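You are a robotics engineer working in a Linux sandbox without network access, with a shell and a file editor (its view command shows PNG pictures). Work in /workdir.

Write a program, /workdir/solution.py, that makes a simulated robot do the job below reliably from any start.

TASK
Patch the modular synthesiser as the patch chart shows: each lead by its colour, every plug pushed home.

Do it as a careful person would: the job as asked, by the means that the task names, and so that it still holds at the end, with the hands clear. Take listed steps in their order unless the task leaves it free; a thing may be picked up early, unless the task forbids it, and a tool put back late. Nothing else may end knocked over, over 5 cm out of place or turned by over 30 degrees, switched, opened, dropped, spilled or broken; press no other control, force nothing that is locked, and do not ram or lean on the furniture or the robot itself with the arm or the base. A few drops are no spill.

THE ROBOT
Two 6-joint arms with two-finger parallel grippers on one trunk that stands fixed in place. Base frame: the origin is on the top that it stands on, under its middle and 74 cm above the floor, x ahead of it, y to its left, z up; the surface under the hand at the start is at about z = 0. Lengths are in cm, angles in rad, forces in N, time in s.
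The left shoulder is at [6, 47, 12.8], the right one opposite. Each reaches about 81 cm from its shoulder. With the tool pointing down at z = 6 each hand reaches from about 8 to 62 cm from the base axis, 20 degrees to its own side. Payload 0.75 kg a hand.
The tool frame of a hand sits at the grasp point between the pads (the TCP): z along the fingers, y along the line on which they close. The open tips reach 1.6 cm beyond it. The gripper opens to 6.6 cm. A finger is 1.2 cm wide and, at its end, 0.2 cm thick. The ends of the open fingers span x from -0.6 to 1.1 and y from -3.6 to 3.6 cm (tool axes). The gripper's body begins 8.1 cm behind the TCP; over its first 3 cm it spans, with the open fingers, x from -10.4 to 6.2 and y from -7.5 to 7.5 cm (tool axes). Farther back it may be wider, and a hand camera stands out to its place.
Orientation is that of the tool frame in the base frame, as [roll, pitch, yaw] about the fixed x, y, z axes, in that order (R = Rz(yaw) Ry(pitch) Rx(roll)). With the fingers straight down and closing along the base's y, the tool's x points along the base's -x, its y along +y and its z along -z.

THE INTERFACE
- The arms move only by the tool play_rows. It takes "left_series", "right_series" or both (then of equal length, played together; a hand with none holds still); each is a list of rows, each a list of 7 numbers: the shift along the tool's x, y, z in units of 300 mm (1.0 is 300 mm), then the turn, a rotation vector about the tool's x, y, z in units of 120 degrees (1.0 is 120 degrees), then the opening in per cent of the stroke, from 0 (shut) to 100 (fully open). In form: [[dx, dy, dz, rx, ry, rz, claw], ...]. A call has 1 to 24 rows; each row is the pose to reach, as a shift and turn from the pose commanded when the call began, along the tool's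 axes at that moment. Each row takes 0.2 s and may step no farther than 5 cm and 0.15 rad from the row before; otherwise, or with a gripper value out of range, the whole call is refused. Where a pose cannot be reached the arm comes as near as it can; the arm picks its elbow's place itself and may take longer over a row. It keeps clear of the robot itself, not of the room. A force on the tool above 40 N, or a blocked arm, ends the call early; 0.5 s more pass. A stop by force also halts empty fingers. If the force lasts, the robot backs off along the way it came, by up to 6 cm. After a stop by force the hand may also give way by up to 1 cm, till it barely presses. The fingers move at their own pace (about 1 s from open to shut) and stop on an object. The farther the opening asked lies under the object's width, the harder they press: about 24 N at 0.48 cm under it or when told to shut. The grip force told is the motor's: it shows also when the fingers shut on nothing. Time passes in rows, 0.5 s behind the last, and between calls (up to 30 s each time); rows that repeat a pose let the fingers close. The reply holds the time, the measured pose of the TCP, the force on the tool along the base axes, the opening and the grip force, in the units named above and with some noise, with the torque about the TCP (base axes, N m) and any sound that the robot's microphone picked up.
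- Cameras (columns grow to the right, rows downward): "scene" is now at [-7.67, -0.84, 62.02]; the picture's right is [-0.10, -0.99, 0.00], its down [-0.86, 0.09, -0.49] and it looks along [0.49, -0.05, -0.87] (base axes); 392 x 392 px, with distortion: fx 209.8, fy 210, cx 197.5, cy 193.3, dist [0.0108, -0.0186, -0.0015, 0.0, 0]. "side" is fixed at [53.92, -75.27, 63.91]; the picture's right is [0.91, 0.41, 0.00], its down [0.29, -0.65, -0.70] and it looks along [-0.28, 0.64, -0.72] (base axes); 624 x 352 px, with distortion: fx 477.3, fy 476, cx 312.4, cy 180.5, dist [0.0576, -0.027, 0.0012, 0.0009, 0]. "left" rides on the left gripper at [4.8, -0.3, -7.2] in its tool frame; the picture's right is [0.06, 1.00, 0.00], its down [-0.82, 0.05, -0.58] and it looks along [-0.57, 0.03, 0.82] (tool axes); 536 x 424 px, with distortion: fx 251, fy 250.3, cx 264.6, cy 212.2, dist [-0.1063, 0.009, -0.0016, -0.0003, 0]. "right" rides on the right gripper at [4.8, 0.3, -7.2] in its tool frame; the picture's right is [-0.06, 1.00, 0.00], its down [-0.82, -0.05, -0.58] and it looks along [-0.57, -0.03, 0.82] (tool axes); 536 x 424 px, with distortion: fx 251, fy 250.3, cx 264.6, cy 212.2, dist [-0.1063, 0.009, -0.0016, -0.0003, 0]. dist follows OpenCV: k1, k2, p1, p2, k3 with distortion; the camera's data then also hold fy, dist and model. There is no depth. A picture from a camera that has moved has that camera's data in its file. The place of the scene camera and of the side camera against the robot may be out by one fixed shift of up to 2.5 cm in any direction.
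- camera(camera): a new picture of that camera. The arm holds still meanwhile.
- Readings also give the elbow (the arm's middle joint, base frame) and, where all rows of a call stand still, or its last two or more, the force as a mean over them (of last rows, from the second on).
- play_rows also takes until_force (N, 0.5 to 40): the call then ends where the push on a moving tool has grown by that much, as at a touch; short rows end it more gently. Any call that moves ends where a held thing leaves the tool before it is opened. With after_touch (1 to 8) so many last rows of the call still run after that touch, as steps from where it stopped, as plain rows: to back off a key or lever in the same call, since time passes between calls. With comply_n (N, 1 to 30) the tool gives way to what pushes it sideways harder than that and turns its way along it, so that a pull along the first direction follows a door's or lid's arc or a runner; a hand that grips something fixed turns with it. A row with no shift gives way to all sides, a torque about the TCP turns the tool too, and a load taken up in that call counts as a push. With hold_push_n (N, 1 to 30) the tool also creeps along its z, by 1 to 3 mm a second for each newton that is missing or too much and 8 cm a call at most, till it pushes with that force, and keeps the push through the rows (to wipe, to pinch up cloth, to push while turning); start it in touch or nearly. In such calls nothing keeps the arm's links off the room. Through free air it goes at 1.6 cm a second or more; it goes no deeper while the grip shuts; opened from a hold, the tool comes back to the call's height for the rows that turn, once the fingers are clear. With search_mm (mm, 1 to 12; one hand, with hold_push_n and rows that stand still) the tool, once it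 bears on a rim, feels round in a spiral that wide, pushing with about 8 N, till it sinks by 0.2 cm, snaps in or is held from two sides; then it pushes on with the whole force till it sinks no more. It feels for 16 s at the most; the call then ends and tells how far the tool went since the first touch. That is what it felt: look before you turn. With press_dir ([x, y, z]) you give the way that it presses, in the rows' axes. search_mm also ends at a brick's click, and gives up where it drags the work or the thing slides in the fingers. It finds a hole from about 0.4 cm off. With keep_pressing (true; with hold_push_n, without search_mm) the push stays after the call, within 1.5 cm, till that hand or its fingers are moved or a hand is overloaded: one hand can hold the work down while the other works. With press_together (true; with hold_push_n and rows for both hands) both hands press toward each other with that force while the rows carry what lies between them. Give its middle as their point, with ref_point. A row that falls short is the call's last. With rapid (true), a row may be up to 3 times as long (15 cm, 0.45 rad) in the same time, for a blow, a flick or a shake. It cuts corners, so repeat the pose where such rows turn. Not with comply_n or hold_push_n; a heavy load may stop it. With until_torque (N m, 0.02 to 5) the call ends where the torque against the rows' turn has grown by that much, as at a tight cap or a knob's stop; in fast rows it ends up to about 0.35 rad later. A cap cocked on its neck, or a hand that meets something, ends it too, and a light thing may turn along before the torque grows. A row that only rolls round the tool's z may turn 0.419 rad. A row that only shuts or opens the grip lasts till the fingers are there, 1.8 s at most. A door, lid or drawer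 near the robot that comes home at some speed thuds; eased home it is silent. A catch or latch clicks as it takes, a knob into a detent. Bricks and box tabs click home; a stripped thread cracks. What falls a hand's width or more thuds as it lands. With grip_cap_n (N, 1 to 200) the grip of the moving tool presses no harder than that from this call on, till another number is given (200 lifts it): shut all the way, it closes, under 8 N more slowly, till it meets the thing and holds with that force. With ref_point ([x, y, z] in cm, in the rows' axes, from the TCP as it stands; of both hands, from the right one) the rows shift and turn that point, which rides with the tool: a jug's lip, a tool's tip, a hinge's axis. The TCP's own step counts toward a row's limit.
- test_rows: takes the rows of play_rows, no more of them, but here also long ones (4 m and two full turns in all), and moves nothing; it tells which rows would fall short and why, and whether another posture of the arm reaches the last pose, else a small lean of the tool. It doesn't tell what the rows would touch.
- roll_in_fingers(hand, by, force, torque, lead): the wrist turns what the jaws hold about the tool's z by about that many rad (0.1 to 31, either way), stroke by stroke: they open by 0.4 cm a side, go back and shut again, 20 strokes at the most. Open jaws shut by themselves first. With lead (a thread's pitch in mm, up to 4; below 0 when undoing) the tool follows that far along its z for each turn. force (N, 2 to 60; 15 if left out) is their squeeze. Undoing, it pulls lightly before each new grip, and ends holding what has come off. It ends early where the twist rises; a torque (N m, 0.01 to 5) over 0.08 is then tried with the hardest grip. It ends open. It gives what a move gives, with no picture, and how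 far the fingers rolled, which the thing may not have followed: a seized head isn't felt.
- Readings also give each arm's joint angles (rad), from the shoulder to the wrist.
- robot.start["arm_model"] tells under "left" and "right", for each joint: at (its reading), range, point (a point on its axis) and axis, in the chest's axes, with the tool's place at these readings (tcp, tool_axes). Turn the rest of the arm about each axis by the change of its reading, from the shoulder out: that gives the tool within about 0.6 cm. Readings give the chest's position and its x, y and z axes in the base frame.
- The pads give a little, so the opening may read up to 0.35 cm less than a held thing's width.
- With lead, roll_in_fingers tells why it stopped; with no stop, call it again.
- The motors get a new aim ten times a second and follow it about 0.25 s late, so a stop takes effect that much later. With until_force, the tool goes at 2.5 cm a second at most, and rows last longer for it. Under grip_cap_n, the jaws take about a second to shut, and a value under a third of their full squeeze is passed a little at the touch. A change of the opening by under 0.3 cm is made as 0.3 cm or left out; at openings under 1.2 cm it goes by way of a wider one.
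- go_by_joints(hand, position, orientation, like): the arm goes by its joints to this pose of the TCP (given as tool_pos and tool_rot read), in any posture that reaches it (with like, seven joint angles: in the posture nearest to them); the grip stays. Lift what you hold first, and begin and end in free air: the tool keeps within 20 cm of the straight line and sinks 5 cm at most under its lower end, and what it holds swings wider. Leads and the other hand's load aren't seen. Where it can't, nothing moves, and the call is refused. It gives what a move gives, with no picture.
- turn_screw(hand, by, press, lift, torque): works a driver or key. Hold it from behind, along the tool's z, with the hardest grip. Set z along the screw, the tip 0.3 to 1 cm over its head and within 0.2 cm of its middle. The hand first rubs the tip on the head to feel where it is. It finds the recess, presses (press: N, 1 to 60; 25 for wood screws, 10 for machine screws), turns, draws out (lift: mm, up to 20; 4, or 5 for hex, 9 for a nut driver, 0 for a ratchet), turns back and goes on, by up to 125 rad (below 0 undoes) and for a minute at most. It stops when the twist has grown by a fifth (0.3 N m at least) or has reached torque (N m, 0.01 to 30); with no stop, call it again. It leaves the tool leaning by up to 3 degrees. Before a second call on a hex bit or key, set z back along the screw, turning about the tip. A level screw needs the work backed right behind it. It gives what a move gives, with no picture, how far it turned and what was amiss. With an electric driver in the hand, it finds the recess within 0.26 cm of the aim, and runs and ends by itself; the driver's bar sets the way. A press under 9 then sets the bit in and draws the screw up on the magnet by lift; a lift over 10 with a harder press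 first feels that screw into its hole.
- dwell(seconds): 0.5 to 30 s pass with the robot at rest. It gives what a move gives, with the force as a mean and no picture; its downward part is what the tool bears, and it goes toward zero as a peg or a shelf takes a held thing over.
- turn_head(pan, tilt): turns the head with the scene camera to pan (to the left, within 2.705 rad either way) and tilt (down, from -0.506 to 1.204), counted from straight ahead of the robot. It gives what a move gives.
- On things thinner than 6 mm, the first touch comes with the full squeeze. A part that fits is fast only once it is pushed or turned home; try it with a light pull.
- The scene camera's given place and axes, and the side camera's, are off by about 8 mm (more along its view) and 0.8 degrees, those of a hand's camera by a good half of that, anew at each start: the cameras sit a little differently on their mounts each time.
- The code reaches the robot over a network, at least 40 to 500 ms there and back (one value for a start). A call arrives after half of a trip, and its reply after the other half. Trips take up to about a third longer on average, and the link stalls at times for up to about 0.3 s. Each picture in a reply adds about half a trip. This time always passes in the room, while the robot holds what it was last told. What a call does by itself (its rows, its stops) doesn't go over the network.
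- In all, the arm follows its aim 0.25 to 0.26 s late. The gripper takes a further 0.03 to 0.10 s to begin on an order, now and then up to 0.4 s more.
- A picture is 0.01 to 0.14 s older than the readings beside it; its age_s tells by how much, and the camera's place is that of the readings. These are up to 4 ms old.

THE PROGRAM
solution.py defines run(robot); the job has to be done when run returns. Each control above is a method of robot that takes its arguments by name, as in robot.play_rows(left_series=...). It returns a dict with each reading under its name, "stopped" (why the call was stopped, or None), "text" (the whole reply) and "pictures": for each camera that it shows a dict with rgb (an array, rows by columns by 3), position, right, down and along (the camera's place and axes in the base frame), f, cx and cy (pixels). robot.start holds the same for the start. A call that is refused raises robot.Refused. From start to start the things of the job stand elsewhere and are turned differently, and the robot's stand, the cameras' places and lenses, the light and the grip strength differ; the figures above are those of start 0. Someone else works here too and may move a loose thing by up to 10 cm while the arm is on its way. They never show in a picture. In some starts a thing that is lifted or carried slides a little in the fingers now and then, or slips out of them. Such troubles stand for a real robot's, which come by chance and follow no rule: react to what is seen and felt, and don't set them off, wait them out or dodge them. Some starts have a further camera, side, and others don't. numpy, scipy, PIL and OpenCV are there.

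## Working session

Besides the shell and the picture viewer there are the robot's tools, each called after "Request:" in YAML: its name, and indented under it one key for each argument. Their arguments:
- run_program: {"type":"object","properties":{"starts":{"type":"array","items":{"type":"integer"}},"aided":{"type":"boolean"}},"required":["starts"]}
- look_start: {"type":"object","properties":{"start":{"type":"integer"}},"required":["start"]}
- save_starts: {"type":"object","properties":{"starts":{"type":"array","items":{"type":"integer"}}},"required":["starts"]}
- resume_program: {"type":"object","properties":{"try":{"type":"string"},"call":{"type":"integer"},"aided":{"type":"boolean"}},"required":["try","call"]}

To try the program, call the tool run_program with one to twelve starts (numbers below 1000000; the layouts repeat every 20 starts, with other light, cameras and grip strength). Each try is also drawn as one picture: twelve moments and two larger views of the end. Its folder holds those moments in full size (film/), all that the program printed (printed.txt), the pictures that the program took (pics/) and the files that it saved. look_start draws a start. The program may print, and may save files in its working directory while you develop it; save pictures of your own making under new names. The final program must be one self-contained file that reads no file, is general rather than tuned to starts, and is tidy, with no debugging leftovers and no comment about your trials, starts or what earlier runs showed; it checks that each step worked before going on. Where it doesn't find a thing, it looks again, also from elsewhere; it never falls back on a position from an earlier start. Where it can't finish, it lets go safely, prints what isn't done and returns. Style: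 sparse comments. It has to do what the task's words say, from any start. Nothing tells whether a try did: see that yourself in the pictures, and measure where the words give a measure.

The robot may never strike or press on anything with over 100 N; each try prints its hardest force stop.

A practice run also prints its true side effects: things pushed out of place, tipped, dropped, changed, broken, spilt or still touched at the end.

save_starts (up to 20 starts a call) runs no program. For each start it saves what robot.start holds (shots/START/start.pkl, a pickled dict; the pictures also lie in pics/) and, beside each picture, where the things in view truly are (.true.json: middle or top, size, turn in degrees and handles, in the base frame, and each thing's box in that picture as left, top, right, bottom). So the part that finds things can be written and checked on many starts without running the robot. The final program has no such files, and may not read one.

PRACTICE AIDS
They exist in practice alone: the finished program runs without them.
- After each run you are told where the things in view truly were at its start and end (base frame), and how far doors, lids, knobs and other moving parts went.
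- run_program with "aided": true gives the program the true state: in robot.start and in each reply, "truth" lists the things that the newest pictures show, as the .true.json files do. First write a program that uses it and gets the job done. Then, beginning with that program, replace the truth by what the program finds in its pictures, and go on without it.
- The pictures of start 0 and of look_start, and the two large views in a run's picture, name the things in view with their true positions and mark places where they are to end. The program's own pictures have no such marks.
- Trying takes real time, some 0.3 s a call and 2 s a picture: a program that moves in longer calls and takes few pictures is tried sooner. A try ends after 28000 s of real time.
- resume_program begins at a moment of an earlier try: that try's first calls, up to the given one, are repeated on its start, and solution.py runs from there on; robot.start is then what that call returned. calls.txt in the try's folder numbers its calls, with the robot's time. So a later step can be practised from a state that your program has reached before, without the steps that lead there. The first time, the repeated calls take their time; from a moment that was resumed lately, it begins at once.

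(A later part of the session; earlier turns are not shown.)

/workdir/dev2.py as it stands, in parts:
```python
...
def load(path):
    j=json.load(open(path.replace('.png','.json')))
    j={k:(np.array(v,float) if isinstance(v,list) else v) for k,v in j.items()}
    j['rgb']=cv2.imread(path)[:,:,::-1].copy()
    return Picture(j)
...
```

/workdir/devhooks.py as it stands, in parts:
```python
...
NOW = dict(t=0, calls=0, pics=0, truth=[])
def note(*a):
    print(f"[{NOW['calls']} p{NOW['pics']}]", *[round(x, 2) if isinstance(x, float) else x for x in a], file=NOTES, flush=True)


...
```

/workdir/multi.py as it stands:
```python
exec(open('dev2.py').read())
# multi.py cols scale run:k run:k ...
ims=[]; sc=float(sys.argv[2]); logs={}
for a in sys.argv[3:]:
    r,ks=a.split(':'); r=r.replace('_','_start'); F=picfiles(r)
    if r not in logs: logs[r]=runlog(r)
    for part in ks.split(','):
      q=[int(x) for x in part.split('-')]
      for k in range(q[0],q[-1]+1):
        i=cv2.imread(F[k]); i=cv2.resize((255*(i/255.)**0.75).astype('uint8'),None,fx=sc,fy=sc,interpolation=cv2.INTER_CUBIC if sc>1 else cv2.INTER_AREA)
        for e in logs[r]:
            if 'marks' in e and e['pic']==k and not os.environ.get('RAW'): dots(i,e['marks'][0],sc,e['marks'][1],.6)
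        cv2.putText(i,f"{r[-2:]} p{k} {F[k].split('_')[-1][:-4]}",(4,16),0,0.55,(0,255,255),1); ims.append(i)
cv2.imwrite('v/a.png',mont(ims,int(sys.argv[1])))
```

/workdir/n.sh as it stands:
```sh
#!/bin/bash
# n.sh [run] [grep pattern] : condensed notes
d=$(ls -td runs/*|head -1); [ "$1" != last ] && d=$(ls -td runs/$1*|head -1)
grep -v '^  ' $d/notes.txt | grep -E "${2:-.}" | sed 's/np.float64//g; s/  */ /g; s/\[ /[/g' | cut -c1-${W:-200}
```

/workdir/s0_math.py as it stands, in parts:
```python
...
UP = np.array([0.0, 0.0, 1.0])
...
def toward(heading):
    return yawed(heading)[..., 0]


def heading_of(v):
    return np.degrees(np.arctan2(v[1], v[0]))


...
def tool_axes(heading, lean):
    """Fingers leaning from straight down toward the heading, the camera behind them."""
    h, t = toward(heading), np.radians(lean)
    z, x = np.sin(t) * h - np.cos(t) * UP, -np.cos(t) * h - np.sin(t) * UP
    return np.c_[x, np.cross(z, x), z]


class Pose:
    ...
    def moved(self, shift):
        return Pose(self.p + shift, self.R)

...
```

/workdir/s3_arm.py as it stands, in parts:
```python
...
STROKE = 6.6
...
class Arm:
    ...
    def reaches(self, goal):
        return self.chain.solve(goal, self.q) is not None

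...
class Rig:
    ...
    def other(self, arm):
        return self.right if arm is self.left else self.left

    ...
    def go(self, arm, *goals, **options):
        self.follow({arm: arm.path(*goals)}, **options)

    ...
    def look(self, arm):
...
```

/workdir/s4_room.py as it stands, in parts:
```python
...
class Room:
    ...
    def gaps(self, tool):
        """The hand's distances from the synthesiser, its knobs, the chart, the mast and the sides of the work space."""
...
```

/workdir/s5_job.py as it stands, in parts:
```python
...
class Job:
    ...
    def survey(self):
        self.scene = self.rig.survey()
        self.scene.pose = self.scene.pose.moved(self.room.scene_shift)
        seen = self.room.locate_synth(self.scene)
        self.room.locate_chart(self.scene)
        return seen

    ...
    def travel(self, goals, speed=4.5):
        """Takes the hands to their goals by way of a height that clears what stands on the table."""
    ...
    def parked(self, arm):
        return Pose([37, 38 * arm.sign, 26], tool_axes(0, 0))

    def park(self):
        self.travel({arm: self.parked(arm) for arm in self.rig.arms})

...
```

```bash
cd /workdir && W=190 ./n.sh 025_start53 '^\[(1[0-4][0-9]) p' | head -70; grep -n '' runs/025_start53/calls.txt | sed -n 116,132p | cut -c1-200
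```

```text
[100 p37] push [0.05 -0.08 0.52] [-1.1 -3.4 2.6] 0.74
[101 p37] push [0.05 -0.02 0.32] [-1. -0.3 3.4] 0.74
[102 p37] push [0.1 0.04 0.11] [0. 0.8 3.1] 0.74
[103 p37] push [0.01 -0.05 -0.12] [-2.8 -9.1 3.7] 0.74
[104 p37] push [-0.09 -0.03 -0.34] [-2. -1. 5.1] 0.74
[105 p37] push [-0.02 0.05 -0.53] [0.2 -2.3 4.9] 0.7
[106 p37] push [0.01 0.07 -0.6 ] [-1.1 -3.1 7.3] 0.7
[107 p37] push [0.05 0.05 -0.93] [-0.2 -7.3 8.2] 0.7
[108 p37] push [0.07 0.06 -0.96] [-0.7 -1.7 10.6] 0.69
[109 p37] push [0.06 0.07 -1.03] [-0.3 0.8 14.2] 0.67
[110 p37] stir [0.07 -0.01 -1.16] [0.7 -2.4 11.2] 0.66
[111 p37] TEXT ['heard: snap']
[111 p37] push [0.04 -0.05 -1.61] [1.7 -1.6 12.1] 0.66
[115 p38] panel right 241 0.64 [35.35 -1.24 4.9 ]
[115 p38] proud red (1, 0) -0.0 [0.97]
[115 p38] CHECKPOINT red t 159.5
[117 p39] synth 202 0.83 [35.84 -2.69 5.32]
[117 p39] chart 459 0.91 [50.96 -10.22 0.02]
[119 p40] lying [19.75 -44.87 -0.49] [0.01 -1. -0.05] [[(0.38529785189389265)], [(0.44)]]
[119 p40] lying [19.78 -15.41 -0.1 ] [-1. 0.09 -0.01] [[(0.52)], [(1.0)]]
[119 p40] lying [20.24 -11.67 -0.08] [-1. 0.09 -0.02] [[(0.64)], [(0.96)]]
[119 p40] lying [87.06 24.25 -0.23] [0.01 -1. 0.01] [[(0.5803000559201901)], [(0.5370415094321039)]]
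[119 p40] lying [26.54 -11.99 0.55] [1. 0.07 0.02] [[(0.62)], [(0.46)]]
[119 p40] pinch right 1 0
[121 p41] closer [19.47 -16.15 -0.47] [-1. 0.09 -0.04] 0.96
[123 p42] closer [19.29 -16.29 -0.24] [-0.99 0.09 -0.08] 0.78
[125 p42] pinched 0.82 [-1.1 -1.8 6. ] [0.03 0.18 0.17]
[126 p42] CHECKPOINT yellow t 181.4
[129 p43] hanging 0.36 [14.86 0.17 23.79] [0.23 0.04 -0.97] 0.46 [([18.6, -2.5, 15.1], 18), ([20.7, -6.7, 39.3], 118)]
[129 p43] hanging 0.36 [18.42 0.64 16.81] [-0.3 -0.21 -0.93] 0.78 [([18.6, -2.5, 15.1], 18), ([20.7, -6.7, 39.3], 118)]
[131 p44] hanging 0.36 [15.25 -1.11 23.09] [0.27 0.02 -0.96] 0.36 [([18.5, -1.9, 15.1], 17), ([20.7, -6.7, 39.4], 118)]
[131 p44] hanging 0.36 [18.41 0.98 16.66] [-0.28 -0.21 -0.93] 0.86 [([18.5, -1.9, 15.1], 17), ([20.7, -6.7, 39.4], 118)]
[133 p45] hanging 0.36 [15.21 -0.91 23.15] [0.28 -0. -0.96] 0.42 [([18.5, -1.8, 15.2], 16), ([20.7, -6.7, 39.4], 118)]
[133 p45] hanging 0.36 [18.53 0.76 16.46] [-0.29 -0.21 -0.93] 0.84 [([18.5, -1.8, 15.2], 16), ([20.7, -6.7, 39.4], 118)]
[135 p46] hanging 0.36 [15.32 -1.36 22.92] [0.28 0.04 -0.96] 0.42 [([18.5, -1.8, 15.2], 16), ([20.8, -6.7, 39.4], 118)]
[135 p46] hanging 0.36 [18.53 0.79 16.48] [-0.3 -0.19 -0.93] 0.84 [([18.5, -1.8, 15.2], 16), ([20.8, -6.7, 39.4], 118)]
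[137 p47] hanging 0.36 [20.12 0.15 15.14] [-0.32 -0.17 -0.93] 0.76 [([18.5, -1.8, 15.2], 16), ([20.8, -6.7, 39.4], 118)]
[139 p48] hanging 0.36 [20.19 0.08 15.13] [-0.3 -0.19 -0.94] 0.78 [([18.5, -1.8, 15.2], 16), ([20.8, -6.7, 39.4], 118)]
[139 p48] hanging 0.36 [20.34 -0.07 15.07] [-0.33 -0.17 -0.93] 0.86 [([18.5, -1.8, 15.2], 16), ([20.8, -6.7, 39.4], 118)]
[139 p48] axes -83.72 55.3 [0.77 -0.04 0.64]
[139 p48] take 5.25 0.8 13.26
[141 p49] hanging 0.36 [19.34 -1.3 16.08] [-0.34 -0.17 -0.93] 0.84 [([18.5, -1.8, 15.2], 16), ([20.8, -6.6, 39.4], 118)]
[141 p49] hanging 0.36 [17.69 -1.51 14.3 ] [0.37 -0.23 -0.9 ] 0.22 [([18.5, -1.8, 15.2], 16), ([20.8, -6.6, 39.4], 118)]
[141 p49] take 4.11 0.01 10.09
[143 p50] hanging 0.36 [12.68 -0.61 20.54] [-0.38 -0.14 -0.91] 0.06 [([18.5, -1.8, 15.2], 16), ([20.8, -6.6, 39.4], 118)]
[143 p50] hanging 0.36 [19.02 -1.56 15.82] [-0.35 -0.17 -0.92] 0.92 [([18.5, -1.8, 15.2], 16), ([20.8, -6.6, 39.4], 118)]
[143 p50] take 1.13 0.02 10.17
[145 p51] hanging 0.36 [12.14 -1.01 20.02] [-0.41 -0.14 -0.9 ] 0.09 [([18.5, -1.8, 15.2], 16), ([20.8, -6.6, 39.4], 118)]
[145 p51] hanging 0.36 [19.08 -1.45 15.78] [-0.34 -0.17 -0.92] 0.93 [([18.5, -1.8, 15.2], 16), ([20.8, -6.6, 39.4], 118)]
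[146 p51] taken 0.8 [1.73 0. 2.3 ] 50.68
[146 p51] CHECKPOINT yellow t 212.5
116:116 165.0 s play_rows
117:117 165.1 s camera
118:118 170.6 s play_rows
119:119 170.7 s camera
120:120 173.1 s play_rows
121:121 173.2 s camera
122:122 175.3 s play_rows
123:123 175.4 s camera
124:124 177.5 s play_rows
125:125 179.2 s play_rows
126:126 181.4 s play_rows
127:127 185.9 s play_rows
128:128 188.5 s play_rows
129:129 188.8 s camera
130:130 190.1 s dwell
131:131 190.3 s camera
132:132 194.1 s dwell
```

```bash
cd /workdir && python3 multi.py 3 1 025_53:39,40,41,42,43,44
```

```text
(no output)
```

View /workdir/v/a.png

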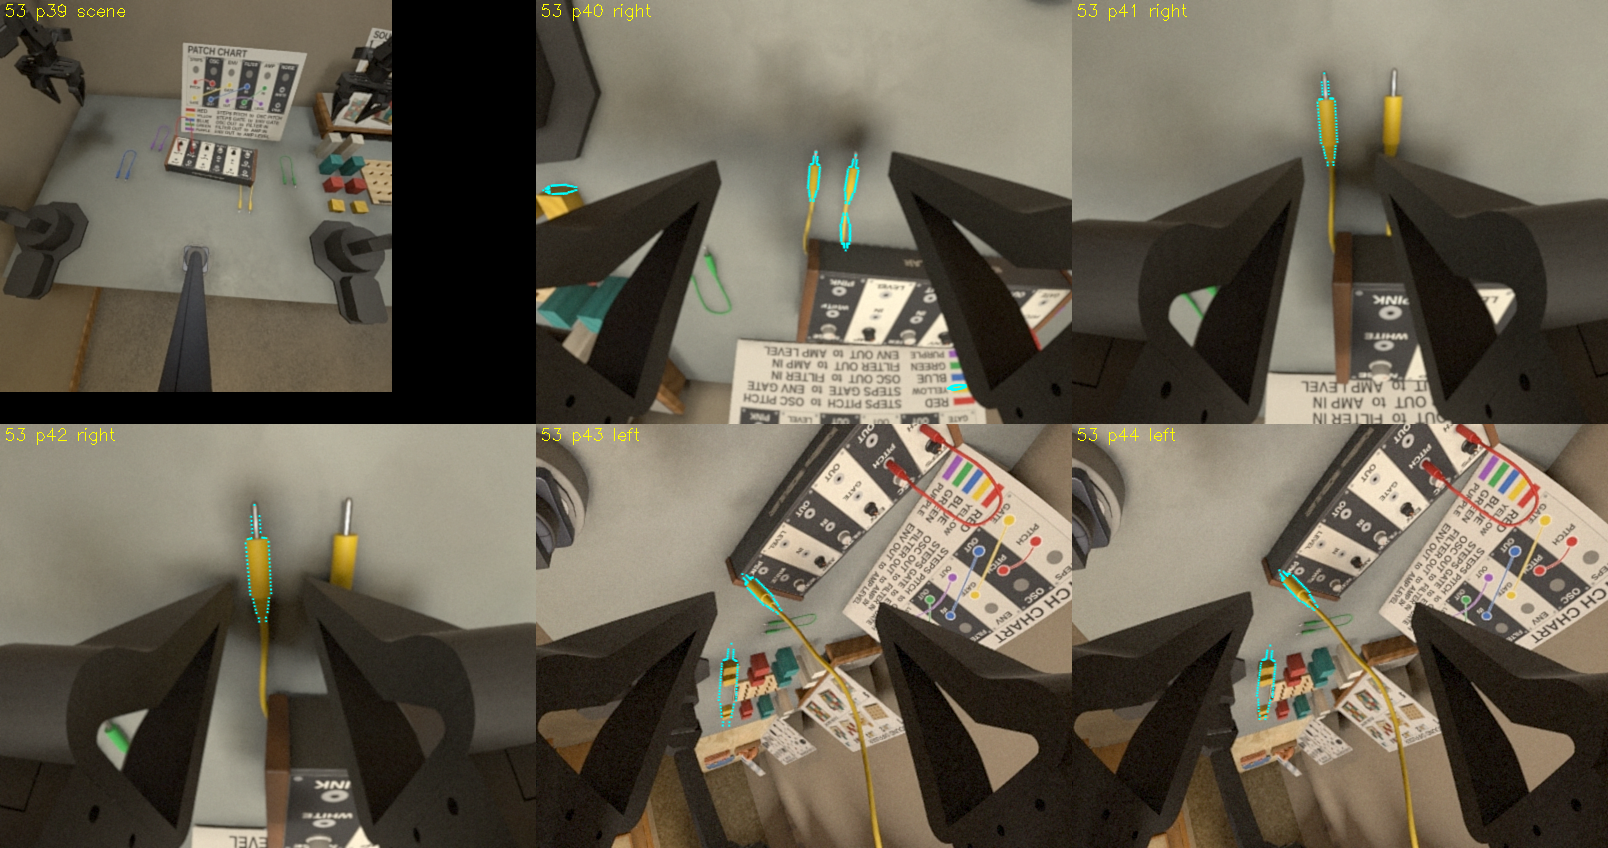

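View /workdir/runs/025_start53/film.png

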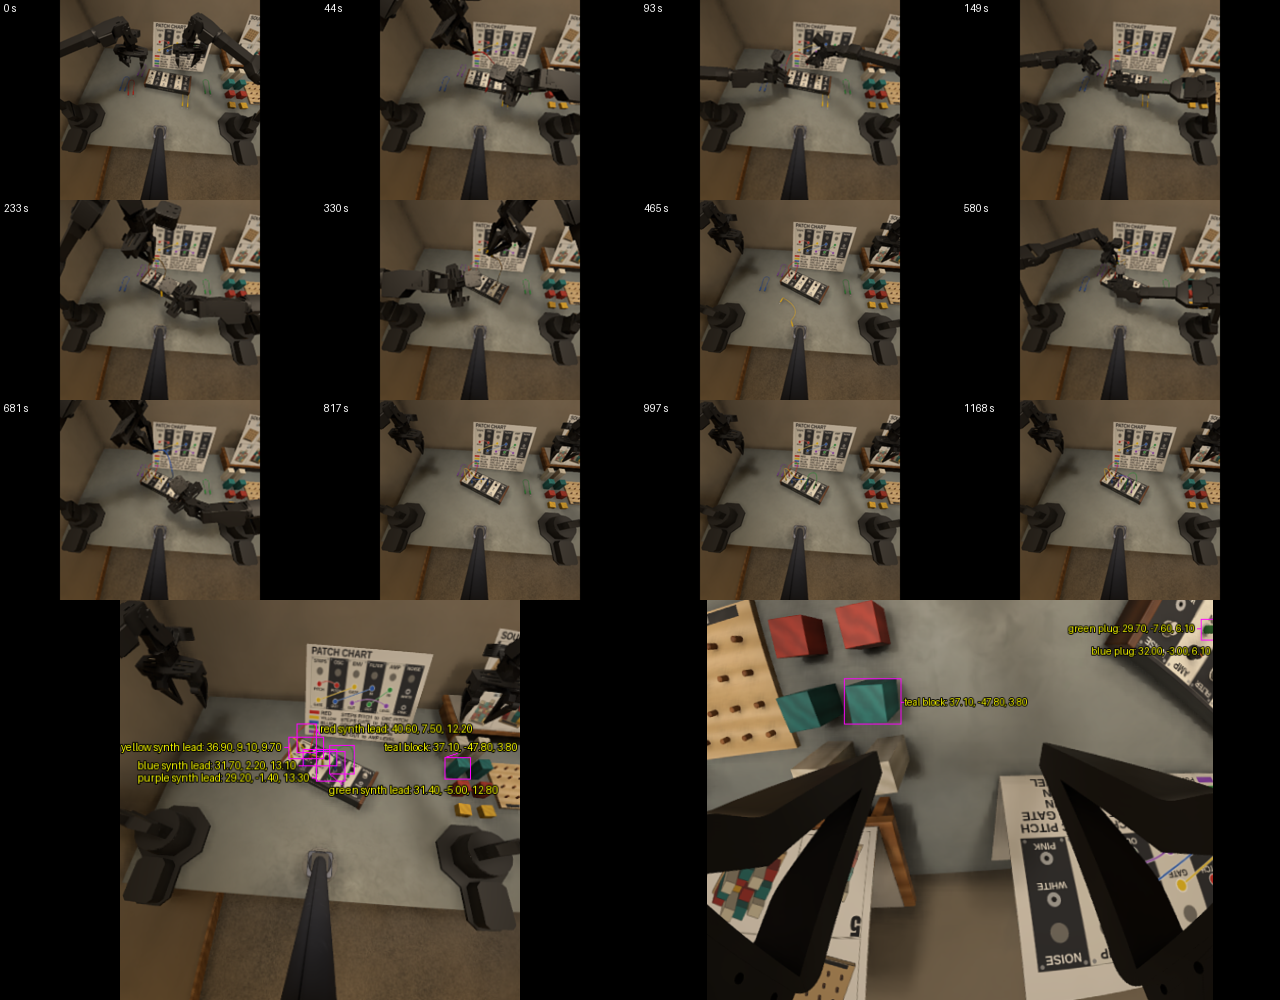

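```bash
cd /workdir && cat e6.py build.py; cat > e7.py <<'E'
def resumed(job):
    rig, room = job.rig, job.room
    arm = rig.right
    arm.opening = STROKE
    job.park()
    corner = room.synth @ [16.5, -7.2, -5]
    for heading, d in ((25, 13), (65, 9), (95, 9)):
        tool = Pose(corner - d * toward(heading) + 3.0 * UP, tool_axes(heading, 45))
        note(arm.reaches(tool), room.gaps(tool))
        if arm.reaches(tool):
            job.travel({arm: tool.moved(8 * UP)})
            rig.go(arm, tool, speed=2)
            rig.look(arm)
            rig.go(arm, tool.moved(8 * UP), speed=2)
E
python3 build.py e7.py 025_start53:115; python3 - <<'E'
import json,glob
for s in (1,4,10,13):
    f=sorted(glob.glob(f'shots/{s}/pics/*scene.true.json'))[0]
    d=json.load(open(f)); d=d if isinstance(d,list) else d.get('things',d)
    print(s,[t for t in d if 'synthes' in t['name'] or 'yellow' in t['name'] and ('plug' in t['name'] or 'lead' in t['name'])])
E
```

```text
def resumed(job): job.work()
import sys,glob,re,base64
args=sys.argv[1:]
src=''.join(open(f).read() for f in sorted(glob.glob('s[0-9]_*.py')))
if args and args[0]=='final':
    src=''.join(l for l in src.splitlines(True) if not l.rstrip().endswith('#dev'))
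else:
    src+=open('devhooks.py').read()
    for a in args:
        if a.endswith('.py'): src+='\n'+open(a).read()
        elif ':' in a:
            r,c=a.split(':'); f=glob.glob(f'runs/{r}*/state_{c}.pkl')[0]
            src+=f'\nSTATE=({c},{base64.b64encode(open(f,"rb").read())!r})\n'
compile(src,'solution.py','exec'); open('solution.py','w').write(src); print(len(src.splitlines()),'lines')
1679 lines
1 [{'name': 'yellow synth lead', 'centre': [19.8, -18.8, 0.2], 'corners': [[14.2, -19.8, 0.5], [16.0, -23.0, 0.5], [23.9, -17.8, 0.2], [22.2, -15.3, 0.2]], 'top_z': 0.5, 'box': [235, 247, 263, 273]}, {'name': 'yellow plug', 'centre': [12.2, -20.9, 0.5], 'size': [1.0, 1.0, 5.0], 'yaw': 119.0, 'tilt': 90, 'foot_top_z': [0.0, 1.0], 'box': [254, 272, 267, 288]}, {'name': 'yellow plug', 'centre': [13.9, -24.1, 0.5], 'size': [1.0, 1.0, 5.0], 'yaw': 119.0, 'tilt': 90, 'foot_top_z': [0.0, 1.0], 'box': [262, 267, 275, 281]}, {'name': 'modular synthesiser', 'centre': [32.6, -3.9, 3.1], 'size': [32.9, 14.4, 6.2], 'yaw': -102.0, 'tilt': 0, 'foot_top_z': [0.0, 6.2], 'box': [149, 197, 248, 251]}]
4 [{'name': 'yellow synth lead', 'centre': [16.6, -20.0, 0.2], 'corners': [[10.9, -19.1, 0.5], [19.6, -22.8, 0.2], [20.9, -20.5, 0.2], [12.6, -15.9, 0.5]], 'top_z': 0.5, 'box': [235, 233, 253, 263]}, {'name': 'yellow plug', 'centre': [10.6, -14.9, 0.5], 'size': [1.0, 1.0, 5.0], 'yaw': 62.0, 'tilt': 90, 'foot_top_z': [0.0, 1.0], 'box': [231, 259, 236, 275]}, {'name': 'yellow plug', 'centre': [8.9, -18.1, 0.5], 'size': [1.0, 1.0, 5.0], 'yaw': 62.0, 'tilt': 90, 'foot_top_z': [0.0, 1.0], 'box': [243, 262, 248, 280]}, {'name': 'modular synthesiser', 'centre': [32.4, -3.7, 3.1], 'size': [32.9, 14.4, 6.2], 'yaw': -97.0, 'tilt': 0, 'foot_top_z': [0.0, 6.2], 'box': [135, 184, 239, 227]}]
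10 [{'name': 'yellow synth lead', 'centre': [34.5, -15.9, 0.3], 'corners': [[29.0, -17.3, 0.5], [31.0, -20.3, 0.5], [38.5, -14.6, 0.2], [36.6, -12.2, 0.2]], 'top_z': 0.5, 'box': [233, 203, 254, 225]}, {'name': 'yellow plug', 'centre': [27.1, -18.6, 0.5], 'size': [1.0, 1.0, 5.0], 'yaw': 123.0, 'tilt': 90, 'foot_top_z': [0.0, 1.0], 'box': [245, 225, 256, 236]}, {'name': 'yellow plug', 'centre': [29.1, -21.6, 0.5], 'size': [1.0, 1.0, 5.0], 'yaw': 123.0, 'tilt': 90, 'foot_top_z': [0.0, 1.0], 'box': [253, 219, 264, 231]}, {'name': 'modular synthesiser', 'centre': [31.2, 3.6, 3.1], 'size': [32.9, 14.4, 6.2], 'yaw': -85.0, 'tilt': 0, 'foot_top_z': [0.0, 6.2], 'box': [137, 193, 239, 242]}]
13 [{'name': 'yellow synth lead', 'centre': [27.0, -16.8, 0.2], 'corners': [[21.5, -18.0, 0.5], [30.9, -18.3, 0.2], [31.0, -15.3, 0.2], [21.9, -14.4, 0.5]], 'top_z': 0.5, 'box': [238, 224, 252, 242]}, {'name': 'yellow plug', 'centre': [19.6, -14.2, 0.5], 'size': [1.0, 1.0, 5.0], 'yaw': 84.0, 'tilt': 90, 'foot_top_z': [0.0, 1.0], 'box': [238, 241, 241, 256]}, {'name': 'yellow plug', 'centre': [19.2, -17.8, 0.5], 'size': [1.0, 1.0, 5.0], 'yaw': 84.0, 'tilt': 90, 'foot_top_z': [0.0, 1.0], 'box': [249, 242, 253, 258]}, {'name': 'modular synthesiser', 'centre': [36.6, -3.4, 3.1], 'size': [32.9, 14.4, 6.2], 'yaw': -98.0, 'tilt': 0, 'foot_top_z': [0.0, 6.2], 'box': [153, 174, 254, 227]}]
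```

Request:
resume_program:
  try: "025_start53"
  call: 115
  aided: true

```text
start 53: the program ran to its end; ended at 165 s after 1 calls; force stops 0; side effects: none; picture: runs/026_start53/film.png
truly, at the start (base frame, cm): red synth lead middle [33.2, 24.3, 0.2]; red plug middle [25.3, 24.8, 0.5], turned 100.0 degrees; red plug middle [25.9, 21.2, 0.5], turned 100.0 degrees; yellow synth lead middle [27.0, -16.8, 0.2]; yellow plug middle [19.6, -14.2, 0.5], turned 84.0 degrees; yellow plug middle [19.2, -17.8, 0.5], turned 84.0 degrees; blue synth lead middle [36.2, 29.4, 0.2]; blue plug middle [28.6, 31.5, 0.5], turned 88.0 degrees; blue plug middle [28.5, 27.9, 0.5], turned 88.0 degrees; green synth lead middle [38.5, -33.3, 0.2]; green plug middle [30.9, -31.4, 0.5], turned 89.0 degrees; green plug middle [30.8, -35.0, 0.5], turned 89.0 degrees; purple synth lead middle [50.6, 17.9, 0.2]; purple plug middle [43.3, 21.0, 0.5], turned 80.0 degrees; purple plug middle [42.7, 17.5, 0.5], turned 80.0 degrees; modular synthesiser middle [36.6, -3.4, 3.1], turned -98.0 degrees
truly, at the end (base frame, cm): red synth lead middle [40.6, 6.9, 13.0]; red plug middle [38.5, 9.2, 6.1], turned 103.0 degrees; red plug middle [37.8, 4.1, 6.1], turned 70.0 degrees; yellow synth lead middle [27.0, -16.8, 0.2]; yellow plug middle [19.6, -14.2, 0.5], turned 84.0 degrees; yellow plug middle [19.2, -17.8, 0.5], turned 84.0 degrees; blue synth lead middle [36.2, 29.4, 0.2]; blue plug middle [28.6, 31.5, 0.5], turned 88.0 degrees; blue plug middle [28.5, 27.9, 0.5], turned 88.0 degrees; green synth lead middle [38.5, -33.3, 0.2]; green plug middle [30.9, -31.4, 0.5], turned 89.0 degrees; green plug middle [30.8, -35.0, 0.5], turned 89.0 degrees; purple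 synth lead middle [50.6, 17.9, 0.2]; purple plug middle [43.3, 21.0, 0.5], turned 80.0 degrees; purple plug middle [42.7, 17.5, 0.5], turned 80.0 degrees; teal block middle [37.1, -47.8, 3.8], turned -93.0 degrees
<run_path>.Setback: the right hand cannot reach [ 15.  -23.7  11. ]
```

```bash
cd /workdir && cat > e7.py <<'E'
def resumed(job):
    rig, room = job.rig, job.room
    for arm in rig.arms: arm.opening = STROKE
    job.park()
    corner = room.synth @ [16.5, -7.2, -5]
    for arm, heading, d in ((rig.right, 90, 9), (rig.right, 60, 7), (rig.left, -45, 9), (rig.left, -30, 9)):
        tool = Pose(corner - d * toward(heading) + 3.0 * UP, tool_axes(heading, 45))
        note(arm.reaches(tool), arm.reaches(tool.moved(8 * UP)), room.gaps(tool))
        if arm.reaches(tool) and arm.reaches(tool.moved(8 * UP)) and room.gaps(tool).min() > 1:
            job.travel({arm: tool.moved(8 * UP), rig.other(arm): job.parked(rig.other(arm))})
            rig.go(arm, tool, speed=2)
            rig.look(arm)
            rig.go(arm, tool.moved(8 * UP), speed=2)
E
python3 build.py e7.py 025_start53:115
```

```text
1678 lines
```

Request:
resume_program:
  try: "025_start53"
  call: 115
  aided: true

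```text
start 53: the program ran to its end; ended at 183 s after 9 calls; force stops 0; side effects: none; picture: runs/027_start53/film.png
truly, at the start (base frame, cm): red synth lead middle [33.2, 24.3, 0.2]; red plug middle [25.3, 24.8, 0.5], turned 100.0 degrees; red plug middle [25.9, 21.2, 0.5], turned 100.0 degrees; yellow synth lead middle [27.0, -16.8, 0.2]; yellow plug middle [19.6, -14.2, 0.5], turned 84.0 degrees; yellow plug middle [19.2, -17.8, 0.5], turned 84.0 degrees; blue synth lead middle [36.2, 29.4, 0.2]; blue plug middle [28.6, 31.5, 0.5], turned 88.0 degrees; blue plug middle [28.5, 27.9, 0.5], turned 88.0 degrees; green synth lead middle [38.5, -33.3, 0.2]; green plug middle [30.9, -31.4, 0.5], turned 89.0 degrees; green plug middle [30.8, -35.0, 0.5], turned 89.0 degrees; purple synth lead middle [50.6, 17.9, 0.2]; purple plug middle [43.3, 21.0, 0.5], turned 80.0 degrees; purple plug middle [42.7, 17.5, 0.5], turned 80.0 degrees; modular synthesiser middle [36.6, -3.4, 3.1], turned -98.0 degrees
truly, at the end (base frame, cm): red synth lead middle [40.6, 6.9, 13.0]; red plug middle [38.5, 9.2, 6.1], turned 103.0 degrees; red plug middle [37.8, 4.1, 6.1], turned 70.0 degrees; yellow synth lead middle [27.0, -16.8, 0.2]; yellow plug middle [19.6, -14.2, 0.5], turned 84.0 degrees; yellow plug middle [19.2, -17.8, 0.5], turned 84.0 degrees; blue synth lead middle [36.2, 29.4, 0.2]; blue plug middle [28.6, 31.5, 0.5], turned 88.0 degrees; blue plug middle [28.5, 27.9, 0.5], turned 88.0 degrees; green synth lead middle [38.5, -33.3, 0.2]; green plug middle [30.9, -31.4, 0.5], turned 89.0 degrees; green plug middle [30.8, -35.0, 0.5], turned 89.0 degrees; purple synth lead middle [50.6, 17.9, 0.2]; modular synthesiser middle [36.6, -3.4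, 3.1], turned -98.0 degrees; teal block middle [37.1, -47.8, 3.8], turned -93.0 degrees; white block middle [44.9, -47.8, 5.0], turned -86.0 degrees
```

```bash
cd /workdir && ./n.sh last; ls runs/027*/pics; cat crop.py multi.py
```

```text
[116 p0] True False [7.33 12.16 17.1 30.71 6.11]
[116 p0] True False [5.66 13.26 22.96 22.89 9.01]
[116 p0] True True [5.11 14.37 25.68 4.93 30.5 ]
[120 p1] True True [6.48 15.98 27.12 4.92 26.98]
[124 p2] t 182.6 real time 45.04 cpu 0.65
140_right.json
140_right.png
145_left.json
145_left.png
150_left.json
150_left.png
exec(open('dev2.py').read())
# crop.py run cols scale halfw halfh nomarks ks...   (centred on the plug marks)
r=sys.argv[1]; cols=int(sys.argv[2]); sc=float(sys.argv[3]); hw,hh=int(sys.argv[4]),int(sys.argv[5]); F=picfiles(r); ks=[]
for a in sys.argv[7:]:
    a=[int(x) for x in a.split('-')]; ks+=range(a[0],min(a[-1],len(F)-1)+1)
marks={}
for e in runlog(r):
    if 'marks' in e: marks.setdefault(e['pic'],[]).append(e['marks'])
ims=[]
for k in ks:
    i=cv2.imread(F[k]); i=cv2.resize((255*(i/255.)**0.6).astype('uint8'),None,fx=sc,fy=sc,interpolation=cv2.INTER_CUBIC)
    pl=[px for px,c in marks.get(k,[]) if c==(255,255,0)]
    c=(pl[-1].mean(0)+pl[-1][-1])/2 if pl else np.array([265,110])
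    if sys.argv[6]=='1':
        for px,col in marks.get(k,[]): dots(i,px,sc,col,.6)
    x0=int(np.clip(c[0]-hw,0,536-2*hw)*sc); y0=int(np.clip(c[1]-hh,0,424-2*hh)*sc)
    i=i[y0:y0+int(2*hh*sc),x0:x0+int(2*hw*sc)][::-1,::-1].copy()
    cv2.putText(i,f"p{k}",(4,16),0,0.55,(0,255,255),1); ims.append(i)
cv2.imwrite('v/a.png',mont(ims,cols))
exec(open('dev2.py').read())
# multi.py cols scale run:k run:k ...
ims=[]; sc=float(sys.argv[2]); logs={}
for a in sys.argv[3:]:
    r,ks=a.split(':'); r=r.replace('_','_start'); F=picfiles(r)
    if r not in logs: logs[r]=runlog(r)
    for part in ks.split(','):
      q=[int(x) for x in part.split('-')]
      for k in range(q[0],q[-1]+1):
        i=cv2.imread(F[k]); i=cv2.resize((255*(i/255.)**0.75).astype('uint8'),None,fx=sc,fy=sc,interpolation=cv2.INTER_CUBIC if sc>1 else cv2.INTER_AREA)
        for e in logs[r]:
            if 'marks' in e and e['pic']==k and not os.environ.get('RAW'): dots(i,e['marks'][0],sc,e['marks'][1],.6)
        cv2.putText(i,f"{r[-2:]} p{k} {F[k].split('_')[-1][:-4]}",(4,16),0,0.55,(0,255,255),1); ims.append(i)
cv2.imwrite('v/a.png',mont(ims,int(sys.argv[1])))
```

```bash
cd /workdir && python3 - <<'E'
import cv2,numpy as np
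ims=[cv2.imread(f'runs/027_start53/pics/{n}_left.png')[::-1,::-1] for n in (145,150)]
ims=[cv2.resize((255*(i/255.)**0.5).astype('uint8')[150:424,100:436],None,fx=2.4,fy=2.4,interpolation=cv2.INTER_CUBIC) for i in ims]
cv2.imwrite('v/a.png',np.hstack(ims))
E
```

```text
(no output)
```

View /workdir/v/a.png

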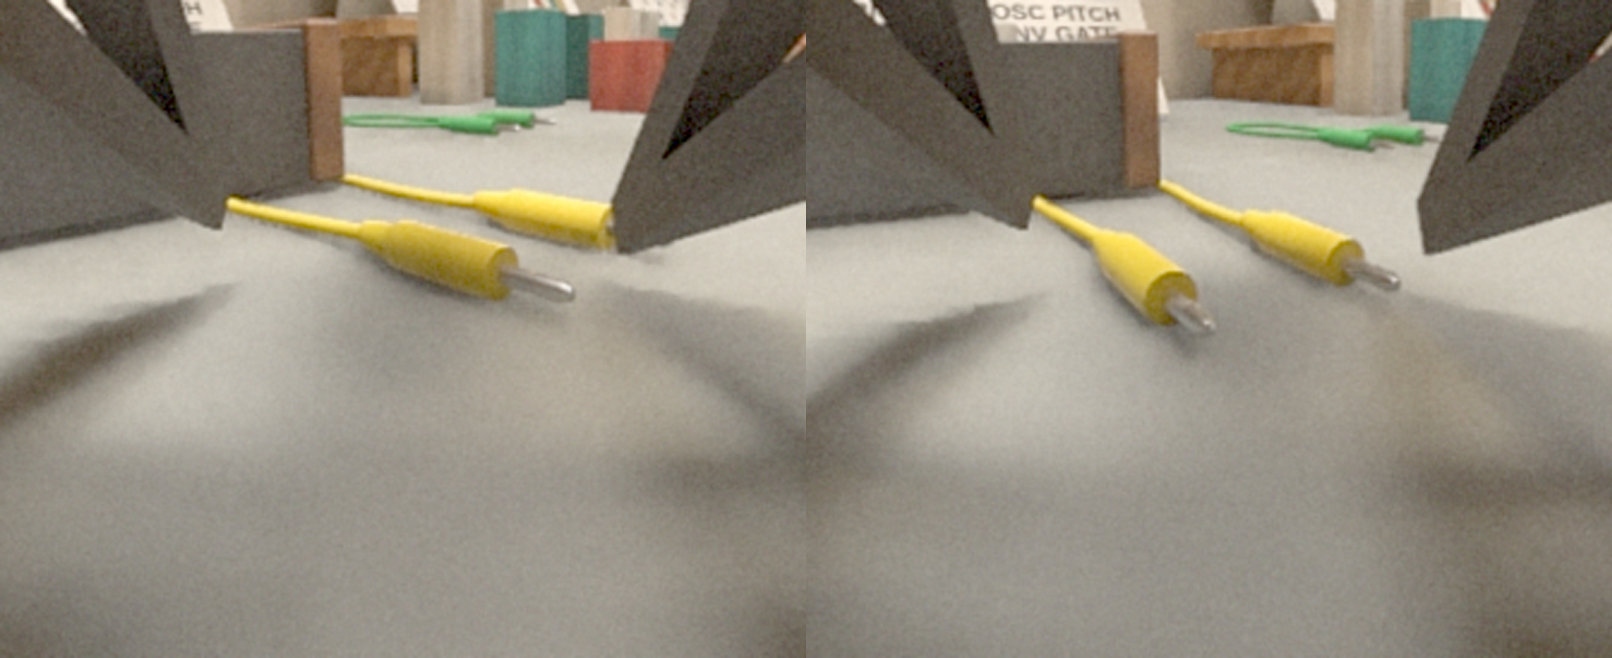

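```bash
cd /workdir && cat > e7.py <<'E'
def state(job, arm, colour='yellow'):
    job.rig.survey()
    s=[t for t in NOW['truth'] if 'synthes' in t['name']]
    note('TOOL', arm.tool.p, 'F', arm.force, arm.width, 'synth', [(t['centre'], t['yaw'], t['tilt']) for t in s], [(t['centre'], t['yaw'], t['tilt']) for t in NOW['truth'] if t['name']==colour+' plug'])
def resumed(job):
    rig, room = job.rig, job.room
    arm = rig.right
    state(job, arm)
    rig.go(arm, arm.tool.moved(-4*UP), speed=1.5, free=False)
    start = arm.tool
    d = toward(DIRECTION)
    for k in range(1, 10):
        rig.go(arm, start.moved(2*k*d), speed=1, free=False)
        state(job, arm)
DIRECTION = -150
E
python3 build.py e7.py 025_start53:126
```

```text
1680 lines
```

Request:
resume_program:
  try: "025_start53"
  call: 126
  aided: true

```text
start 53: the program ran to its end; ended at 200 s after 18 calls; force stops 0; side effects: synth yellow lead b is still touched; picture: runs/028_start53/film.png
truly, at the start (base frame, cm): red synth lead middle [33.2, 24.3, 0.2]; red plug middle [25.3, 24.8, 0.5], turned 100.0 degrees; red plug middle [25.9, 21.2, 0.5], turned 100.0 degrees; yellow synth lead middle [27.0, -16.8, 0.2]; yellow plug middle [19.6, -14.2, 0.5], turned 84.0 degrees; yellow plug middle [19.2, -17.8, 0.5], turned 84.0 degrees; blue synth lead middle [36.2, 29.4, 0.2]; blue plug middle [28.6, 31.5, 0.5], turned 88.0 degrees; blue plug middle [28.5, 27.9, 0.5], turned 88.0 degrees; green synth lead middle [38.5, -33.3, 0.2]; green plug middle [30.9, -31.4, 0.5], turned 89.0 degrees; green plug middle [30.8, -35.0, 0.5], turned 89.0 degrees; purple synth lead middle [50.6, 17.9, 0.2]; purple plug middle [43.3, 21.0, 0.5], turned 80.0 degrees; purple plug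 middle [42.7, 17.5, 0.5], turned 80.0 degrees; modular synthesiser middle [36.6, -3.4, 3.1], turned -98.0 degrees
truly, at the end (base frame, cm): red synth lead middle [38.0, 5.4, 13.0]; red plug middle [36.5, 8.2, 6.1], turned 88.0 degrees; red plug middle [34.5, 3.5, 6.1], turned 55.0 degrees; yellow synth lead middle [16.9, -18.0, 0.9]; yellow plug middle [15.9, -11.8, 0.6], turned 86.0 degrees; yellow plug middle [6.6, -24.9, 2.6], turned 84.0 degrees; blue synth lead middle [36.2, 29.4, 0.2]; blue plug middle [28.6, 31.5, 0.5], turned 88.0 degrees; blue plug middle [28.5, 27.9, 0.5], turned 88.0 degrees; green synth lead middle [38.5, -33.3, 0.2]; green plug middle [30.9, -31.4, 0.5], turned 89.0 degrees; green plug middle [30.8, -35.0, 0.5], turned 89.0 degrees; purple synth lead middle [50.6, 17.9, 0.2]; purple plug middle [42.7, 17.5, 0.5], turned 80.0 degrees; yellow block middle [21.5, -47.8, 1.3], turned -95.0 degrees; red block middle [29.3, -47.8, 2.5], turned -87.0 degrees
<run_path>.Setback: the right hand cannot reach [  3.9 -24.9   3.4]
```

```bash
cd /workdir && ./n.sh last
```

```text
[127 p1] TOOL [19.89 -16.18 7.42] F [2.9 0. -8.2] 0.82 synth [([36.3, -3.2, 3.1], -100.0, 0)] [([19.3, -14.2, 0.5], 84.0, 90), ([19.5, -17.5, 6.3], 83.0, 90)]
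[130 p2] TOOL [17.95 -16.95 3.5 ] F [3.3 7.5 -1.7] 0.82 synth [([36.3, -3.2, 3.1], -100.0, 0)] [([19.3, -14.2, 0.5], 84.0, 90), ([17.7, -18.3, 2.4], 83.0, 90)]
[132 p3] TOOL [16.71 -17.93 3.54] F [7.4 7.9 -3.9] 0.82 synth [([36.2, -3.2, 3.1], -100.0, 0)] [([19.3, -14.2, 0.5], 84.0, 90), ([16.5, -19.3, 2.4], 83.0, 90)]
[134 p4] TOOL [15.02 -18.83 3.61] F [8.7 9.4 -3.6] 0.82 synth [([35.9, -3.0, 3.1], -101.0, 0)] [([18.6, -14.1, 0.5], 88.0, 90), ([14.8, -20.3, 2.5], 83.0, 90)]
[136 p5] TOOL [13.19 -19.72 3.66] F [7.2 9.2 -2.3] 0.83 synth [([34.9, -3.0, 3.1], -105.0, 0)] [([17.7, -13.8, 0.5], 96.0, 90), ([13.1, -21.2, 2.5], 83.0, 94)]
[138 p6] TOOL [11.73 -20.62 3.75] F [9.3 11.1 -3. ] 0.83 synth [([34.2, -2.9, 3.1], -107.0, 0)] [([17.0, -13.4, 0.5], 95.0, 90), ([11.7, -22.1, 2.6], 83.0, 94)]
[140 p7] TOOL [10.07 -21.54 3.81] F [9.2 10.1 -6.2] 0.83 synth [([33.3, -3.0, 3.1], -110.0, 0)] [([16.4, -12.9, 0.5], 93.0, 90), ([10.1, -23.1, 2.6], 83.0, 93)]
[142 p8] TOOL [8.23 -22.63 3.82] F [8.6 12.9 -3.2] 0.83 synth [([32.3, -3.2, 3.1], -112.0, 0)] [([16.1, -12.2, 0.5], 89.0, 91), ([8.3, -24.2, 2.7], 84.0, 93)]
[144 p9] TOOL [6.45 -23.31 3.81] F [7.7 12.7 -2.8] 0.83 synth [] [([15.9, -11.8, 0.6], 86.0, 94), ([6.6, -24.9, 2.7], 84.0, 93)]
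[144 p9] Traceback (most recent call last):
<run_path>.Setback: the right hand cannot reach [3.9 -24.9 3.4]
[144 p9] t 199.7 real time 86.72 cpu 0.68
```

```bash
cd /workdir && cat > e7.py <<'E'
def state(job, arm, colour='yellow'):
    job.rig.look(job.rig.other(arm))
    s=[t for t in NOW['truth'] if 'synthes' in t['name']]
    note('TOOL', arm.tool.p, 'F', arm.force, arm.width, 'synth', [(t['centre'], t['yaw'], t['tilt']) for t in s], [(t['centre'], t['yaw'], t['tilt']) for t in NOW['truth'] if t['name']==colour+' plug'])
def resumed(job):
    rig, room = job.rig, job.room
    arm = rig.right
    rig.left.opening = STROKE
    job.travel({rig.left: Pose([17, -1, 9], tool_axes(-55, 35))})
    state(job, arm)
    start = Pose([26.5,-17.5,8], arm.tool.R)
    for k in range(0, 13):
        rig.go(arm, Pose(start.p+1.5*k*UP, tool_axes(heading_of(-start.R[:,0]), k*1.5)), speed=1, free=False)
        state(job, arm)
E
python3 build.py e7.py 025_start53:126
```

```text
1679 lines
```

Request:
resume_program:
  try: "025_start53"
  call: 126
  aided: true

```text
start 53: the program ran to its end; ended at 211 s after 28 calls; force stops 0; side effects: synth yellow lead b is still touched; synth red lead a does not stay where it was left; picture: runs/029_start53/film.png
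truly, at the start (base frame, cm): red synth lead middle [33.2, 24.3, 0.2]; red plug middle [25.3, 24.8, 0.5], turned 100.0 degrees; red plug middle [25.9, 21.2, 0.5], turned 100.0 degrees; yellow synth lead middle [27.0, -16.8, 0.2]; yellow plug middle [19.6, -14.2, 0.5], turned 84.0 degrees; yellow plug middle [19.2, -17.8, 0.5], turned 84.0 degrees; blue synth lead middle [36.2, 29.4, 0.2]; blue plug middle [28.6, 31.5, 0.5], turned 88.0 degrees; blue plug middle [28.5, 27.9, 0.5], turned 88.0 degrees; green synth lead middle [38.5, -33.3, 0.2]; green plug middle [30.9, -31.4, 0.5], turned 89.0 degrees; green plug middle [30.8, -35.0, 0.5], turned 89.0 degrees; purple synth lead middle [50.6, 17.9, 0.2]; purple plug middle [43.3, 21.0, 0.5], turned 80.0 degrees; purple plug middle [42.7, 17.5, 0.5], turned 80.0 degrees; modular synthesiser middle [36.6, -3.4, 3.1], turned -98.0 degrees
truly, at the end (base frame, cm): red synth lead middle [41.0, 7.3, 13.1]; red plug middle [38.7, 9.6, 6.4], turned 98.0 degrees; red plug middle [37.6, 4.7, 6.5], turned 65.0 degrees; yellow synth lead middle [27.3, -18.5, 11.4]; yellow plug middle [27.3, -14.4, 0.5], turned 172.0 degrees; yellow plug middle [26.5, -18.7, 24.4], turned 75.0 degrees; blue synth lead middle [36.2, 29.4, 0.2]; blue plug middle [28.6, 31.5, 0.5], turned 88.0 degrees; blue plug middle [28.5, 27.9, 0.5], turned 88.0 degrees; green synth lead middle [38.5, -33.3, 0.2]; green plug middle [30.9, -31.4, 0.5], turned 89.0 degrees; green plug middle [30.8, -35.0, 0.5], turned 89.0 degrees; purple synth lead middle [50.6, 17.9, 0.2]; purple plug middle [43.3, 21.0, 0.5], turned 80.0 degrees; purple plug middle [42.7, 17.5, 0.5], turned 80.0 degrees; modular synthesiser middle [35.7, -2.7, 3.6], turned -103.0 degrees
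```

```bash
cd /workdir && ./n.sh last; python3 - <<'E'
import cv2,numpy as np,glob
F=sorted(glob.glob('runs/029_start53/pics/*left.png'))[-14:]
ims=[(255*(cv2.imread(f)[::-1,::-1]/255.)**0.6).astype('uint8')[80:424,100:436] for f in F[:10]]
cv2.imwrite('v/a.png',np.vstack([np.hstack(ims[:5]),np.hstack(ims[5:])]))
E
```

```text
[128 p1] TOOL [19.9 -16.11 7.56] F [2.9 1.6 -7.4] 0.83 synth [([36.3, -3.2, 3.1], -100.0, 0)] [([19.4, -14.2, 0.5], 84.0, 90), ([19.6, -17.4, 6.5], 83.0, 92)]
[130 p2] TOOL [26.55 -17.27 8.2 ] F [-4.3 -5.2 -0.2] 0.83 synth [([36.3, -3.2, 3.1], -100.0, 0)] [([19.4, -14.1, 0.5], 84.0, 90), ([26.0, -18.4, 7.1], 83.0, 93)]
[132 p3] TOOL [26.49 -17.37 9.48] F [0.9 -0.1 -6.2] 0.83 synth [([36.3, -3.2, 3.1], -100.0, 0)] [([19.4, -14.1, 0.5], 84.0, 90), ([26.0, -18.5, 8.4], 83.0, 92)]
[134 p4] TOOL [26.36 -17.41 10.68] F [0.3 0.7 -8.9] 0.83 synth [([36.3, -3.2, 3.1], -100.0, 0)] [([19.4, -14.1, 0.5], 84.0, 90), ([25.9, -18.6, 9.6], 82.0, 97)]
[136 p5] TOOL [26.53 -17.58 12.19] F [4.1 2.6 -10.5] 0.83 synth [([36.3, -3.2, 3.1], -100.0, 0)] [([19.4, -13.9, 0.5], 91.0, 90), ([26.1, -18.8, 11.1], 79.0, 113)]
[138 p6] TOOL [26.62 -17.75 13.26] F [2.8 1.2 -14. ] 0.83 synth [([36.3, -3.2, 3.2], -100.0, 0)] [([20.0, -12.4, 0.5], 88.0, 90), ([26.3, -19.0, 12.2], 78.0, 120)]
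[140 p7] TOOL [26.54 -17.66 14.91] F [2.3 2.2 -12.3] 0.83 synth [([36.2, -3.2, 3.1], -100.0, 0)] [([23.9, -8.4, 0.5], 50.0, 92), ([26.3, -18.9, 13.8], 77.0, 126)]
[142 p8] TOOL [26.54 -17.58 16.4 ] F [1.9 2.2 -12. ] 0.83 synth [([36.1, -3.1, 3.1], -100.0, 0)] [([25.6, -8.9, 0.7], 53.0, 97), ([26.3, -18.9, 15.2], 78.0, 125)]
[144 p9] TOOL [26.53 -17.5 17.79] F [2.9 0.7 -12.9] 0.83 synth [([36.1, -3.1, 3.1], -100.0, 0)] [([25.4, -10.6, 0.6], 78.0, 97), ([26.4, -18.8, 16.6], 78.0, 125)]
[146 p10] TOOL [26.39 -17.5 19.32] F [2.3 2.9 -10.8] 0.83 synth [([36.0, -3.0, 3.3], -101.0, 1)] [([25.6, -11.5, 0.7], 114.0, 100), ([26.3, -18.8, 18.1], 78.0, 125)]
[148 p11] TOOL [26.52 -17.47 20.72] F [2.6 2.2 -14.2] 0.83 synth [([36.0, -3.0, 3.4], -101.0, 1)] [([25.8, -11.8, 0.5], 56.0, 90), ([26.4, -18.8, 19.4], 75.0, 146)]
[150 p12] TOOL [26.39 -17.41 22.69] F [0.9 0.3 -9.6] 0.83 synth [([35.8, -2.9, 3.5], -102.0, 1)] [([26.8, -12.0, 0.5], 34.0, 90), ([26.3, -18.8, 21.3], 75.0, 148)]
[152 p13] TOOL [26.38 -17.29 23.95] F [1.4 0.8 -10.7] 0.83 synth [([35.7, -2.8, 3.5], -102.0, 2)] [([27.1, -12.6, 0.5], 16.0, 90), ([26.3, -18.7, 22.5], 75.0, 146)]
[154 p14] TOOL [26.47 -17.34 25.95] F [0.8 0.1 -5.7] 0.83 synth [([35.7, -2.7, 3.6], -103.0, 2)] [([27.3, -14.4, 0.5], 173.0, 89), ([26.5, -18.7, 24.4], 75.0, 147)]
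[154 p14] t 211.1 real time 144.96 cpu 1.07
```

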